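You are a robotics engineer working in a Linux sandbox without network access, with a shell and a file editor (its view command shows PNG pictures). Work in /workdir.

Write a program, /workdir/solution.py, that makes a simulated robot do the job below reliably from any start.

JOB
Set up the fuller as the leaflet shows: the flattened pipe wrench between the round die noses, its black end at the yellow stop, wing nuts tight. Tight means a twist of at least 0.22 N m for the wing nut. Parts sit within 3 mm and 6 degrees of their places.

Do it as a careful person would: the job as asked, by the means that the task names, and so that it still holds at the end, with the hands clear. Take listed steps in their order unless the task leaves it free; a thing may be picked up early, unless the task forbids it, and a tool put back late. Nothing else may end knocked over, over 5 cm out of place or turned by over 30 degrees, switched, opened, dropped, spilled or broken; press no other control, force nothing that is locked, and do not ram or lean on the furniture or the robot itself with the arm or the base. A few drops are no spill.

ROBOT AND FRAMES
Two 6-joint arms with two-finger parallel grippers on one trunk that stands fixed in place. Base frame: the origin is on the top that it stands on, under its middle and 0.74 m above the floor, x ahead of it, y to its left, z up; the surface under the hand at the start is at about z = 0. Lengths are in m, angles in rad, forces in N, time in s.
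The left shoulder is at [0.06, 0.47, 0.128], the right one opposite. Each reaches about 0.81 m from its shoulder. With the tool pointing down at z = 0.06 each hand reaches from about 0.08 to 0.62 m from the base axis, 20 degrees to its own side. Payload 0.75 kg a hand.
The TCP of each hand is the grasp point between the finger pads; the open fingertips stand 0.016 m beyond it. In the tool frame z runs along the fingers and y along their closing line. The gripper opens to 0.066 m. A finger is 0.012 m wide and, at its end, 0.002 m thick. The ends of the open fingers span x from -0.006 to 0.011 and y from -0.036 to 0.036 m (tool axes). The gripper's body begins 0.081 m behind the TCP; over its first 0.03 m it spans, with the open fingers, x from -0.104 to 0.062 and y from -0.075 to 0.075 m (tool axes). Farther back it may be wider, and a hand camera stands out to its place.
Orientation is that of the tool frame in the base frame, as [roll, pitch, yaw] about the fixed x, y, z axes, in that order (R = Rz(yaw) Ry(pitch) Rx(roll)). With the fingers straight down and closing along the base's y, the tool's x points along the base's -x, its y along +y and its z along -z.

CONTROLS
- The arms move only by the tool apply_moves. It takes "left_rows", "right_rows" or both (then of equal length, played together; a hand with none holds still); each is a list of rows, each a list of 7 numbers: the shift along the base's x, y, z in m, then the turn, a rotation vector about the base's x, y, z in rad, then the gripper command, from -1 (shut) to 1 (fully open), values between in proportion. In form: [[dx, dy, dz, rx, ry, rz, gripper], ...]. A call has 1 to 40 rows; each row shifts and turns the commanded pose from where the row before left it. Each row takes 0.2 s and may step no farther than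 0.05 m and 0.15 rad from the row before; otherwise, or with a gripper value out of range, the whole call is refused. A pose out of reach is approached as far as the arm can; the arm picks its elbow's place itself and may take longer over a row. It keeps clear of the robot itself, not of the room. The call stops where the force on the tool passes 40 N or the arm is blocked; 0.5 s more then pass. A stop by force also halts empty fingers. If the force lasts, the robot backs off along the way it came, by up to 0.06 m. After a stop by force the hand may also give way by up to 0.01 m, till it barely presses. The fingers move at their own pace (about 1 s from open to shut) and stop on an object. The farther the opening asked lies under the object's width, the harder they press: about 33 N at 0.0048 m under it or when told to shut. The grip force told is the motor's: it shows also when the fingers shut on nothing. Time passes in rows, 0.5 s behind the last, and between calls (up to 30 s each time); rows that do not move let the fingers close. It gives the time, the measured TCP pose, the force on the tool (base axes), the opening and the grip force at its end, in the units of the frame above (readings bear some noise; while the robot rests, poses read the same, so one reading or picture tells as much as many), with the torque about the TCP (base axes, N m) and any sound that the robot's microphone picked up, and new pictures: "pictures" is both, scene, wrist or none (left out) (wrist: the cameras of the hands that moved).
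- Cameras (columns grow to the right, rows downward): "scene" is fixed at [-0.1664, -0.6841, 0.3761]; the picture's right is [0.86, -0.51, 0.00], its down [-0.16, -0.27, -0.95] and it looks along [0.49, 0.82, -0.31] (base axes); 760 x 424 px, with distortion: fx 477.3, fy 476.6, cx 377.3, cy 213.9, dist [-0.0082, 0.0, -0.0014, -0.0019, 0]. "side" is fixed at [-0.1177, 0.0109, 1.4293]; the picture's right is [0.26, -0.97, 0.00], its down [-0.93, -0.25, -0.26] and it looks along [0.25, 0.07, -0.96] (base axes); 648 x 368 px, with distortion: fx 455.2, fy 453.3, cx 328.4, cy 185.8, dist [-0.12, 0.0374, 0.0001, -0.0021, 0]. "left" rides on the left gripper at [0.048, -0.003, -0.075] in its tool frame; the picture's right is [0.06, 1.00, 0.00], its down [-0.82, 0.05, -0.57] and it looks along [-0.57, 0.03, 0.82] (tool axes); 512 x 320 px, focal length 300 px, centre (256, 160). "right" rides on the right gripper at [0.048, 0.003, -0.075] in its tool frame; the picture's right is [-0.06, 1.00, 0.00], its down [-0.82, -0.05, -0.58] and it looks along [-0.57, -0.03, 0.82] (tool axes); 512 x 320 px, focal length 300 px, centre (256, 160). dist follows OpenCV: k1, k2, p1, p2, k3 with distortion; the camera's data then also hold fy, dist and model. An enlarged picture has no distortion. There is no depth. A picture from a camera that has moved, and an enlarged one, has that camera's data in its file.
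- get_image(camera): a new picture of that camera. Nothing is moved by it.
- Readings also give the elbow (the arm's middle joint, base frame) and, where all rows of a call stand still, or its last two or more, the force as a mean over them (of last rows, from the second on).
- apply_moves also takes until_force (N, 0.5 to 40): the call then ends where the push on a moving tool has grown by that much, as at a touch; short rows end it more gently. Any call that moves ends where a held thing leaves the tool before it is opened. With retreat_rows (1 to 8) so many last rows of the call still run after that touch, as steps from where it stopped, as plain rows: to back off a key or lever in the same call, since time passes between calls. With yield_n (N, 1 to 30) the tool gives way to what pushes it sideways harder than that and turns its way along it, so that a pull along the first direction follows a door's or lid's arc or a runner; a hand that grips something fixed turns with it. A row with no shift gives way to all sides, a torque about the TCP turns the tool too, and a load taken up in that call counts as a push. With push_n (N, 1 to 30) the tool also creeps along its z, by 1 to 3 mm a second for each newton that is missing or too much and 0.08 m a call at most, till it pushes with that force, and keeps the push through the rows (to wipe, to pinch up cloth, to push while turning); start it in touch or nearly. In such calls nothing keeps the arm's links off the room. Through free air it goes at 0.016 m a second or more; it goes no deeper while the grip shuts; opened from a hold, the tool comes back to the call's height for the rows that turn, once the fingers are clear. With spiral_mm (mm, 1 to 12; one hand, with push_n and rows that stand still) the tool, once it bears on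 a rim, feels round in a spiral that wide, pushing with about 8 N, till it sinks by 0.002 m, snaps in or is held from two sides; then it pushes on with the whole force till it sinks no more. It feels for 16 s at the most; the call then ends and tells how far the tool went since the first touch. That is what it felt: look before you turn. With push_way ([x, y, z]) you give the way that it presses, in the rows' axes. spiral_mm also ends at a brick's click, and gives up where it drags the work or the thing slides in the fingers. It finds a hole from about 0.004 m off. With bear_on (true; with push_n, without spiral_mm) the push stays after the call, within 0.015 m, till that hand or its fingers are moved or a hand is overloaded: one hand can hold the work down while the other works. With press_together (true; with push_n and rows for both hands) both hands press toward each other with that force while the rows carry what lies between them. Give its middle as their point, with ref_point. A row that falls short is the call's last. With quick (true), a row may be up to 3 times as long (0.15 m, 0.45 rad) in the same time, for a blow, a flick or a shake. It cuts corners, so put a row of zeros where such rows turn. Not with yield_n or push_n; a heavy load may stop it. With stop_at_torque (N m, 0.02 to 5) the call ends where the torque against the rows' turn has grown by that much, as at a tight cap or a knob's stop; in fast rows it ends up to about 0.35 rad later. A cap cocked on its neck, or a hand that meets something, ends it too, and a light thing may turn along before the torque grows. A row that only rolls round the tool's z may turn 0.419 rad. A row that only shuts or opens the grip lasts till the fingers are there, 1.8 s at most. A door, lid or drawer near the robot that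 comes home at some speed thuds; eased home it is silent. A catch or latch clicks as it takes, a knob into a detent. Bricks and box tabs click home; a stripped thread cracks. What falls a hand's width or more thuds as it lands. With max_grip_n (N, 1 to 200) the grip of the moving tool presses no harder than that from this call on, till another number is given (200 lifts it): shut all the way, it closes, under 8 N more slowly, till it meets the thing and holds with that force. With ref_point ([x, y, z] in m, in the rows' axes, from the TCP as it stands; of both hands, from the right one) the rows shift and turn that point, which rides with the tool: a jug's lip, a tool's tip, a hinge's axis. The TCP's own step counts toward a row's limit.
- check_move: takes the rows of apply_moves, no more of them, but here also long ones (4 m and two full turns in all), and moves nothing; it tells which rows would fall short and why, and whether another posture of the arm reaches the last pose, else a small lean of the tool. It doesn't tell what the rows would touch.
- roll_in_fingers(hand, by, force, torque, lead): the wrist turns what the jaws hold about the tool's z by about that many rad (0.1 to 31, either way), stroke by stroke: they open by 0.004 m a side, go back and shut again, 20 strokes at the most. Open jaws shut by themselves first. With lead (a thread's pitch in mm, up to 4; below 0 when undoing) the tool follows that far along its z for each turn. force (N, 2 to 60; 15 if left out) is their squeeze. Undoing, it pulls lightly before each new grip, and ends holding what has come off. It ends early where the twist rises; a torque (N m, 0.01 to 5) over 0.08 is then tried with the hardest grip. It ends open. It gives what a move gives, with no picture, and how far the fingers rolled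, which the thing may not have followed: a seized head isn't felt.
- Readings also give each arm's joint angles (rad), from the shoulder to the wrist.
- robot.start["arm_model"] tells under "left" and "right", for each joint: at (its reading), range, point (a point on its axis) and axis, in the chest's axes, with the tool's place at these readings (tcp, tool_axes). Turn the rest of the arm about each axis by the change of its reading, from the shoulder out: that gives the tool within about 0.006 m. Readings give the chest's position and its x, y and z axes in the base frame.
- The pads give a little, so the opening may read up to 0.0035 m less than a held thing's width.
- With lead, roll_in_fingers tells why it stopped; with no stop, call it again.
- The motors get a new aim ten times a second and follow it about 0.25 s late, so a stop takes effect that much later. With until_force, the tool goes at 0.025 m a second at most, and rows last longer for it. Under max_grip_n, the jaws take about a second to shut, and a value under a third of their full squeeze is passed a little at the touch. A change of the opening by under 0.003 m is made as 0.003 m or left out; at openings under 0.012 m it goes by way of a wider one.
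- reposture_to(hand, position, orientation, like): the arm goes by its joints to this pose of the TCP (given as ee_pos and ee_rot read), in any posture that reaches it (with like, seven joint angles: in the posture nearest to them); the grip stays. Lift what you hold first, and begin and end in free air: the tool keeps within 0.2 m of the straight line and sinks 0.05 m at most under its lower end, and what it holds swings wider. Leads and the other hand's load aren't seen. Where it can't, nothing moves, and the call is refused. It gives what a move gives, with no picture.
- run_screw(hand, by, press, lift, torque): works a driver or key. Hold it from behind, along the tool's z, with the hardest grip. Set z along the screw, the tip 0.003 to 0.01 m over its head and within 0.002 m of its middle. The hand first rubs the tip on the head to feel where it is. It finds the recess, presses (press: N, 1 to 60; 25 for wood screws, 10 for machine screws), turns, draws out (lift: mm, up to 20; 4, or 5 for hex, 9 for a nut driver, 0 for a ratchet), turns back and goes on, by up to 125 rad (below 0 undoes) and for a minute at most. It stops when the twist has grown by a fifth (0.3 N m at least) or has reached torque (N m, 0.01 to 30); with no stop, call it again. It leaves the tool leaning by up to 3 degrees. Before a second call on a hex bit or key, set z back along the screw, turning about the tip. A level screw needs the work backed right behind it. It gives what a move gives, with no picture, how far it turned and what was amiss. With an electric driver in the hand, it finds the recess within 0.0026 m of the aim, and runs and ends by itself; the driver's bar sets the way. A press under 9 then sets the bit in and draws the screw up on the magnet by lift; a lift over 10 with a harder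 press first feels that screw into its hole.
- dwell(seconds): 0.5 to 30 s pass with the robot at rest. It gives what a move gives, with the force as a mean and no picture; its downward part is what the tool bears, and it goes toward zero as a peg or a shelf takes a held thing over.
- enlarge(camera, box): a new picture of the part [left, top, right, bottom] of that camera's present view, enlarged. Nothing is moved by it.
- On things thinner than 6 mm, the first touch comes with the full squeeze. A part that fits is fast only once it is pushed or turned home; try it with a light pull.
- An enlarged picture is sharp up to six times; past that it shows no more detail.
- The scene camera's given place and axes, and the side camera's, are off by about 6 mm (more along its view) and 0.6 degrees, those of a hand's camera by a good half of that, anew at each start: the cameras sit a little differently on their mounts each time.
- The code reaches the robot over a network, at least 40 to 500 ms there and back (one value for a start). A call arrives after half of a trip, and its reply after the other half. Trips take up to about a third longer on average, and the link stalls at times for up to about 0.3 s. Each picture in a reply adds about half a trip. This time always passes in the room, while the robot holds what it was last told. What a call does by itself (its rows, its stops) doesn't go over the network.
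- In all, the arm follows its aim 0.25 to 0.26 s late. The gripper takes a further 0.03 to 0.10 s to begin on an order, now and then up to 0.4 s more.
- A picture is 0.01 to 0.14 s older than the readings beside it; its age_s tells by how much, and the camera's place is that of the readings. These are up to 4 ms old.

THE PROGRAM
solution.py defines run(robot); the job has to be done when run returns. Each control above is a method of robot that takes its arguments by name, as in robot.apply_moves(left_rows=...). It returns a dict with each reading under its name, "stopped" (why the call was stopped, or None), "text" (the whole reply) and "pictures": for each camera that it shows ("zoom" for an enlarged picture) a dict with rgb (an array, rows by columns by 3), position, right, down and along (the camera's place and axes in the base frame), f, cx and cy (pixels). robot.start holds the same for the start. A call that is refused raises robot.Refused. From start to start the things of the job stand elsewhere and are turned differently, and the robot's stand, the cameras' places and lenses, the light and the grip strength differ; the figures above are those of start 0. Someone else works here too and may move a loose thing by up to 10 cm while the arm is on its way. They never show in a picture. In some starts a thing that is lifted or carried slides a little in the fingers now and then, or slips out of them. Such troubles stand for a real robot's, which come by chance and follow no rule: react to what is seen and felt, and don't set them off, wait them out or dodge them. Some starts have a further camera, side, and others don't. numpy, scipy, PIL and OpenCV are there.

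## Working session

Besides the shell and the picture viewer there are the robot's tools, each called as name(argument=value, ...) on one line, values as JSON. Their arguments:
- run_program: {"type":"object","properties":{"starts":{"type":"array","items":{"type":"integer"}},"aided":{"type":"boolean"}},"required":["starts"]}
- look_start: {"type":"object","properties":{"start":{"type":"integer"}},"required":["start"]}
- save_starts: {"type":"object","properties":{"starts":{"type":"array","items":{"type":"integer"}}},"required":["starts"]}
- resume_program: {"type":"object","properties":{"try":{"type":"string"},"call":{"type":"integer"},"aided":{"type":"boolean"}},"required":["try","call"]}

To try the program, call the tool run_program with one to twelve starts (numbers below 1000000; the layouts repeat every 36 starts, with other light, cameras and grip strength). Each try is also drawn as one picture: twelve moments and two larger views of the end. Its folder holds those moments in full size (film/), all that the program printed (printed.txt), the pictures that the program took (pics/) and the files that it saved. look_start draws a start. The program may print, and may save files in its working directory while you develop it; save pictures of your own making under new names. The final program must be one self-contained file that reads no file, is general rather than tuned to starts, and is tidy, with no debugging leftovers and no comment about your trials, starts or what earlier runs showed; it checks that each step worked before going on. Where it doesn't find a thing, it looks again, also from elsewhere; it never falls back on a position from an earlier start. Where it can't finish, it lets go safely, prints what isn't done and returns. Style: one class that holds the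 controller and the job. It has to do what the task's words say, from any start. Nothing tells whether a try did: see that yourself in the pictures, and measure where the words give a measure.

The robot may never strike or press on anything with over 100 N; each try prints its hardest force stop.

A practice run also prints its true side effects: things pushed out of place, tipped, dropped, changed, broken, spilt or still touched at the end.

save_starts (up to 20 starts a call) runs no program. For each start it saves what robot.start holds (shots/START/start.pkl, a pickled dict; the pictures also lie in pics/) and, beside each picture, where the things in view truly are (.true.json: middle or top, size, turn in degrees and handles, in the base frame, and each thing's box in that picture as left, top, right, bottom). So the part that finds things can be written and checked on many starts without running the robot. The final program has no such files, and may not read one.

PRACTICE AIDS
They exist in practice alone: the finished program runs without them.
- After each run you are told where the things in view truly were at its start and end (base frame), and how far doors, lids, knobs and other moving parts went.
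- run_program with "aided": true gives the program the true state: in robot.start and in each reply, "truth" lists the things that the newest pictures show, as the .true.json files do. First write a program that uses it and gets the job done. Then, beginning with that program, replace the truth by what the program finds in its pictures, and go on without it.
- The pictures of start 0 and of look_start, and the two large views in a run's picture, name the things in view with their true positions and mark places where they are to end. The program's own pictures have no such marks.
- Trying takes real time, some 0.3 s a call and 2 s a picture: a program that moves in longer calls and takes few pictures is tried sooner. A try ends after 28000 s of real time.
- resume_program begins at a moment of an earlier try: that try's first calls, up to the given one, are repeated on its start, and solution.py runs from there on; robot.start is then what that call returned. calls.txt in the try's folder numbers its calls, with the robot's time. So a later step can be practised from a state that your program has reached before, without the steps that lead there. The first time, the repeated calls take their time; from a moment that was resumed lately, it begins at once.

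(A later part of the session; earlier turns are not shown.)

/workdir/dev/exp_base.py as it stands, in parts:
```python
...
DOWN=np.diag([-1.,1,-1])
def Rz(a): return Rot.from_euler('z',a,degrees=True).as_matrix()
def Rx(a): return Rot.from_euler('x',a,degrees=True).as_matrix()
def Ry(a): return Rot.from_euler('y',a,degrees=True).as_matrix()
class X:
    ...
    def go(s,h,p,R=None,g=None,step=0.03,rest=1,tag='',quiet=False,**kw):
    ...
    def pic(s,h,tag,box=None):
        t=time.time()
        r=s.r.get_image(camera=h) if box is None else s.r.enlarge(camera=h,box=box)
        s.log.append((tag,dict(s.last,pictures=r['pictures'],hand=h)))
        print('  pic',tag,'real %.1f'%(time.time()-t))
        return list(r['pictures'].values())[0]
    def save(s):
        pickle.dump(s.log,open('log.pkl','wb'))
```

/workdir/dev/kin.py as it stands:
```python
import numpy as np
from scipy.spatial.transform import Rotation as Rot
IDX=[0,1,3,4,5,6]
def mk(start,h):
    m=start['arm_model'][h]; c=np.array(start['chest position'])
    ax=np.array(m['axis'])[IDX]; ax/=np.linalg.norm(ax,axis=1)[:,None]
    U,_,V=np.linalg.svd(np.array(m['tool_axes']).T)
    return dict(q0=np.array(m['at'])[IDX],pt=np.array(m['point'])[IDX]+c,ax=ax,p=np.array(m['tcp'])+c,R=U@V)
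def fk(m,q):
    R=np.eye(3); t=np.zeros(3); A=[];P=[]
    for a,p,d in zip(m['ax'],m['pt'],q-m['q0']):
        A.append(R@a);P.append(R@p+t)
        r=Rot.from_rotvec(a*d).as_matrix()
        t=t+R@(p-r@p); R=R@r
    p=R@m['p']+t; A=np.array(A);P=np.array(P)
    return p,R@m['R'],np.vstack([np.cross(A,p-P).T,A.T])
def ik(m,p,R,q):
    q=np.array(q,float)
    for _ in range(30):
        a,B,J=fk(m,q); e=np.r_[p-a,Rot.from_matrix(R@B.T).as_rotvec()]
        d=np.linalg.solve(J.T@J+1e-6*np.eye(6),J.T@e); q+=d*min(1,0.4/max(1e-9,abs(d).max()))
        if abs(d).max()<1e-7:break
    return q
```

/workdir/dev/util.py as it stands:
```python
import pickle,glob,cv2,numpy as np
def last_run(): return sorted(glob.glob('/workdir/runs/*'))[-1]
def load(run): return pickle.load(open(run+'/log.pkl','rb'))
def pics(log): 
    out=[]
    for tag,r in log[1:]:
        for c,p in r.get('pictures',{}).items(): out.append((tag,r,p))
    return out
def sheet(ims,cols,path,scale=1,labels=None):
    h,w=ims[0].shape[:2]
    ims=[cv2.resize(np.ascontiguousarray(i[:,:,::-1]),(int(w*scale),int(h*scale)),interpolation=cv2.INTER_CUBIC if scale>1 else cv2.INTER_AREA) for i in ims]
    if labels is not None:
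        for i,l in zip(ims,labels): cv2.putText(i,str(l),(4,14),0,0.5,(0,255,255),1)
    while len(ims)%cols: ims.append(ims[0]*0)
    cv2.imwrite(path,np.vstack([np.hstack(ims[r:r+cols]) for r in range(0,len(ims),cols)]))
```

View /tmp/b.png

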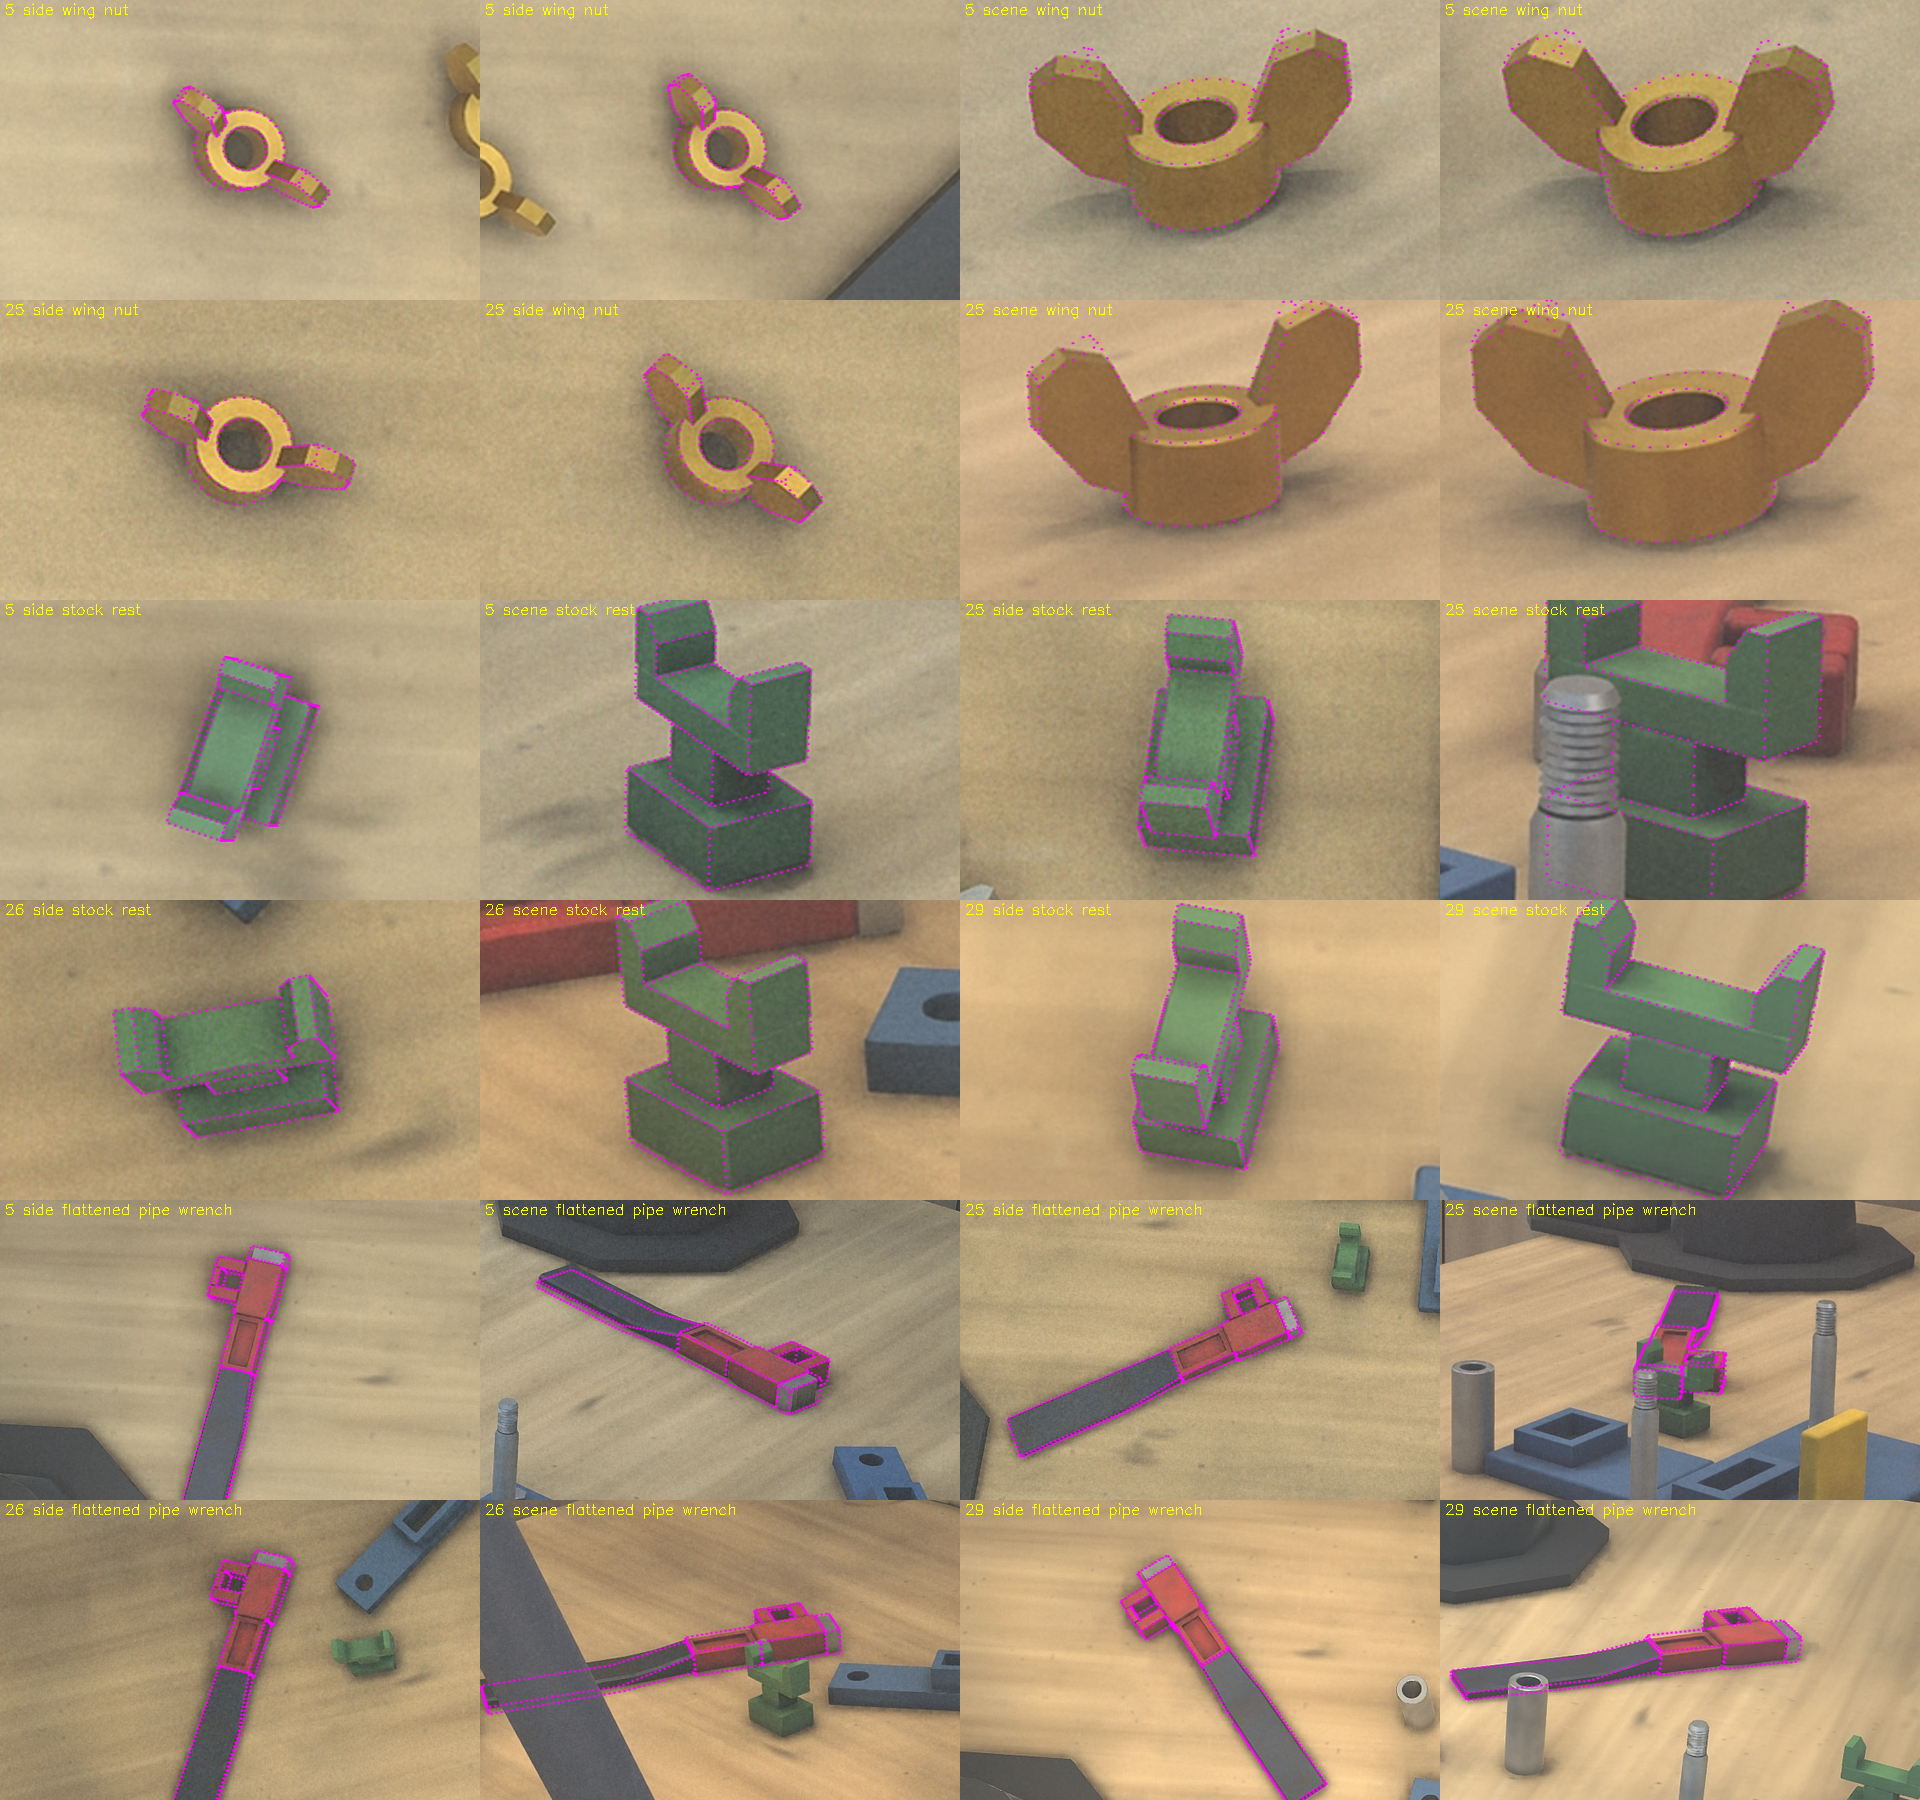

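```bash
cd /workdir; cat > dev/e4.py <<'E'
def run(robot):
    x=X(robot); rng=np.random.default_rng(1)
    T={t['name']:t for t in robot.start['truth']}
    d=np.array(T['short round-nosed die']['centre']); b=np.array([d[0]+0.035,d[1]+0.28,0])
    def ok(h,p,R):
        p0,R0=x.cmd[h]; w=Rot.from_matrix(R@R0.T).as_rotvec()
        return 'every row' in robot.check_move(**{h+'_rows':[[float(v) for v in [*(p-p0),*w,1]]]})['text']
    def proj(p,P):
        R=np.array([p['right'],p['down'],p['along']]); Y=(np.array(P)-p['position'])@R.T
        return Y[:2]/Y[2]*p['f']+[p['cx'],p['cy']],Y[2]
    for h,s in(('right',-1),('left',1)):
        m=mk(robot.start,h)
        x.go(h,[0.3,0.3*s,0.24],DOWN,quiet=True)
        n=0
        for k in range(300):
            yaw=-s*55+rng.uniform(-110,110); R=Rx(rng.uniform(-20,20))@Ry(rng.uniform(-20,20))@Rz(yaw)@DOWN
            aim=b+[rng.uniform(-.04,.02),rng.uniform(-.05,.05),0.02]; look=R@np.array([-0.35,0,0.94])
            p=aim-look*rng.uniform(0.2,0.3)-R@np.array([0.048,0,-0.075])
            if p[2]<0.135 or p[0]>b[0]+0.03 or not ok(h,p,R): continue
            x.go(h,p,R,quiet=True,step=0.045); x.pic(h,'base'); n+=1
            if n==14: break
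        x.go(h,[0.3,0.3*s,0.2],DOWN,quiet=True)
        for k in range(3):
            x.go(h,[0.3+0.03*k,(0.3+0.05*k)*s,0.2-0.03*k],Rz(-s*40*k)@DOWN,quiet=True); x.pic(h,'side')
        x.go(h,[0.42,0.45*s,0.2],Ry(20)@DOWN,quiet=True)
        for g in(1,0.5,0.2,-0.1,-0.35,-0.6,-1,1):
            x.go(h,x.cmd[h][0],g=g,rest=1,quiet=True); x.pic(h,'finger')
        x.pic(h,'fzoom',[128,40,384,200])
        if h=='right':
          for yaw in(0,90):
            x.go(h,[0.3,-0.15,0.2],Rz(yaw)@DOWN,quiet=True)
            p=robot.start['pictures']['scene']; uv,z=proj(p,x.cmd[h][0]+[0,0,0.09]); r=0.16*p['f']/z
            x.pic('scene','hand',[int(v) for v in np.clip([uv[0]-r*1.8,uv[1]-r,uv[0]+r*1.8,uv[1]+r],0,[760,424,760,424])])
        x.go(h,[0.35,0.47*s,0.25],DOWN,quiet=True)
    x.save()
E
cat dev/exp_base.py dev/kin.py dev/e4.py | sed "s/print('  pic'.*//" > solution.py
```

```text
(no output)
```

run_program(starts=[25,26,31], aided=true)

```text
start 25: the program ran to its end; ended at 175 s after 162 calls; force stops 0; side effects: none; picture: runs/007_start25/film.png
truly, at the start (base frame, m): short round-nosed die middle [0.3, -0.25, 0.021], turned -90.0 degrees; stock rest middle [0.232, 0.118, 0.023], turned 178.0 degrees; flattened pipe wrench middle [0.15, 0.256, 0.008], turned 29.0 degrees; die guide middle [0.362, 0.427, 0.013], turned -128.0 degrees; long round-nosed die middle [0.37, -0.33, 0.036], turned -90.0 degrees; spacer sleeve middle [0.19, 0.0, 0.027], turned 20.0 degrees; spacer sleeve middle [0.245, -0.119, 0.027], turned -8.0 degrees; wing nut middle [0.09, -0.198, 0.012], turned -107.0 degrees; wing nut middle [0.139, -0.308, 0.012], turned 47.0 degrees; short flat die middle [0.3, -0.33, 0.021], turned -90.0 degrees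; long flat die middle [0.37, -0.25, 0.036], turned -90.0 degrees; work gloves middle [0.661, 0.517, 0.013], turned -90.0 degrees; chain middle [0.66, -0.495, 0.025], turned -90.0 degrees
truly, at the end (base frame, m): short round-nosed die middle [0.3, -0.25, 0.021], turned -90.0 degrees; stock rest middle [0.232, 0.118, 0.023], turned 178.0 degrees; flattened pipe wrench middle [0.15, 0.256, 0.008], turned 29.0 degrees; die guide middle [0.362, 0.427, 0.013], turned -128.0 degrees; long round-nosed die middle [0.37, -0.33, 0.036], turned -90.0 degrees; spacer sleeve middle [0.19, 0.0, 0.027], turned 20.0 degrees; spacer sleeve middle [0.245, -0.119, 0.027], turned -8.0 degrees; wing nut middle [0.09, -0.198, 0.012], turned -107.0 degrees; wing nut middle [0.139, -0.308, 0.012], turned 47.0 degrees; short flat die middle [0.3, -0.33, 0.021], turned -90.0 degrees; long flat die middle [0.37, -0.25, 0.036], turned -90.0 degrees; chain middle [0.66, -0.495, 0.025], turned -90.0 degrees; work gloves middle [0.661, 0.517, 0.013], turned -90.0 degrees

start 26: the program ran to its end; ended at 204 s after 162 calls; force stops 0; side effects: none; picture: runs/007_start26/film.png
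truly, at the start (base frame, m): short round-nosed die middle [0.3, -0.25, 0.021], turned -90.0 degrees; stock rest middle [0.283, 0.297, 0.023], turned 87.0 degrees; flattened pipe wrench middle [0.285, 0.414, 0.008], turned 64.0 degrees; die guide middle [0.383, 0.231, 0.013], turned 126.0 degrees; long round-nosed die middle [0.37, -0.33, 0.036], turned -90.0 degrees; spacer sleeve middle [0.351, -0.169, 0.027], turned 12.0 degrees; spacer sleeve middle [0.117, -0.332, 0.027], turned -21.0 degrees; wing nut middle [0.264, -0.124, 0.012], turned 139.0 degrees; wing nut middle [0.112, -0.268, 0.012], turned -75.0 degrees; short flat die middle [0.3, -0.33, 0.021], turned -90.0 degrees; long flat die middle [0.37, -0.25, 0.036], turned -90.0 degrees; work gloves middle [0.661, 0.517, 0.013], turned -90.0 degrees
truly, at the end (base frame, m): short round-nosed die middle [0.3, -0.25, 0.021], turned -90.0 degrees; stock rest middle [0.283, 0.297, 0.023], turned 87.0 degrees; flattened pipe wrench middle [0.285, 0.414, 0.008], turned 64.0 degrees; die guide middle [0.383, 0.231, 0.013], turned 126.0 degrees; long round-nosed die middle [0.37, -0.33, 0.036], turned -90.0 degrees; spacer sleeve middle [0.351, -0.169, 0.027], turned 12.0 degrees; spacer sleeve middle [0.117, -0.332, 0.027], turned -21.0 degrees; wing nut middle [0.264, -0.124, 0.012], turned 139.0 degrees; wing nut middle [0.112, -0.268, 0.012], turned -75.0 degrees; short flat die middle [0.3, -0.33, 0.021], turned -90.0 degrees; long flat die middle [0.37, -0.25, 0.036], turned -90.0 degrees; chain middle [0.66, -0.495, 0.025], turned -90.0 degrees; work gloves middle [0.661, 0.517, 0.013], turned -90.0 degrees

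start 31: the program ran to its end; ended at 170 s after 161 calls; force stops 0; side effects: none; picture: runs/007_start31/film.png
truly, at the start (base frame, m): short round-nosed die middle [0.3, -0.25, 0.021], turned -90.0 degrees; stock rest middle [0.155, 0.062, 0.023], turned -146.0 degrees; flattened pipe wrench middle [0.151, 0.311, 0.008], turned 112.0 degrees; die guide middle [0.42, 0.251, 0.013], turned 108.0 degrees; long round-nosed die middle [0.37, -0.33, 0.036], turned -90.0 degrees; spacer sleeve middle [0.376, -0.158, 0.027], turned 93.0 degrees; spacer sleeve middle [0.081, -0.246, 0.027], turned 64.0 degrees; wing nut middle [0.186, -0.183, 0.012], turned -125.0 degrees; wing nut middle [0.168, -0.277, 0.012], turned -72.0 degrees; short flat die middle [0.3, -0.33, 0.021], turned -90.0 degrees; long flat die middle [0.37, -0.25, 0.036], turned -90.0 degrees; work gloves middle [0.661, 0.517, 0.013], turned -90.0 degrees; chain middle [0.66, -0.495, 0.025], turned -90.0 degrees
truly, at the end (base frame, m): short round-nosed die middle [0.3, -0.25, 0.021], turned -90.0 degrees; stock rest middle [0.155, 0.062, 0.023], turned -146.0 degrees; flattened pipe wrench middle [0.151, 0.311, 0.008], turned 112.0 degrees; die guide middle [0.42, 0.251, 0.013], turned 108.0 degrees; long round-nosed die middle [0.37, -0.33, 0.036], turned -90.0 degrees; spacer sleeve middle [0.376, -0.158, 0.027], turned 93.0 degrees; spacer sleeve middle [0.081, -0.246, 0.027], turned 64.0 degrees; wing nut middle [0.186, -0.183, 0.012], turned -125.0 degrees; wing nut middle [0.168, -0.277, 0.012], turned -72.0 degrees; short flat die middle [0.3, -0.33, 0.021], turned -90.0 degrees; long flat die middle [0.37, -0.25, 0.036], turned -90.0 degrees; chain middle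 [0.66, -0.495, 0.025], turned -90.0 degrees; work gloves middle [0.661, 0.517, 0.013], turned -90.0 degrees
```

```bash
cd /workdir/dev; python3 - <<'E'
from util import *
P=[x for s in (25,26,31) for x in pics(load(f'/workdir/runs/007_start{s}')) if x[0]=='hand']
sheet([p['rgb'] for t,r,p in P],2,'/tmp/a.png',1,[t for t,r,p in P])
P=[x for s in (26,) for x in pics(load(f'/workdir/runs/007_start{s}')) if x[0] in('finger','fzoom')]
P=[P[i] for i in (0,2,4,5,8,9)]
sheet([np.clip(p['rgb']*1.8,0,255).astype(np.uint8) for t,r,p in P],2,'/tmp/b.png',1.8,[r[r['hand']+'_width'] for t,r,p in P])
E
```

```text
(no output)
```

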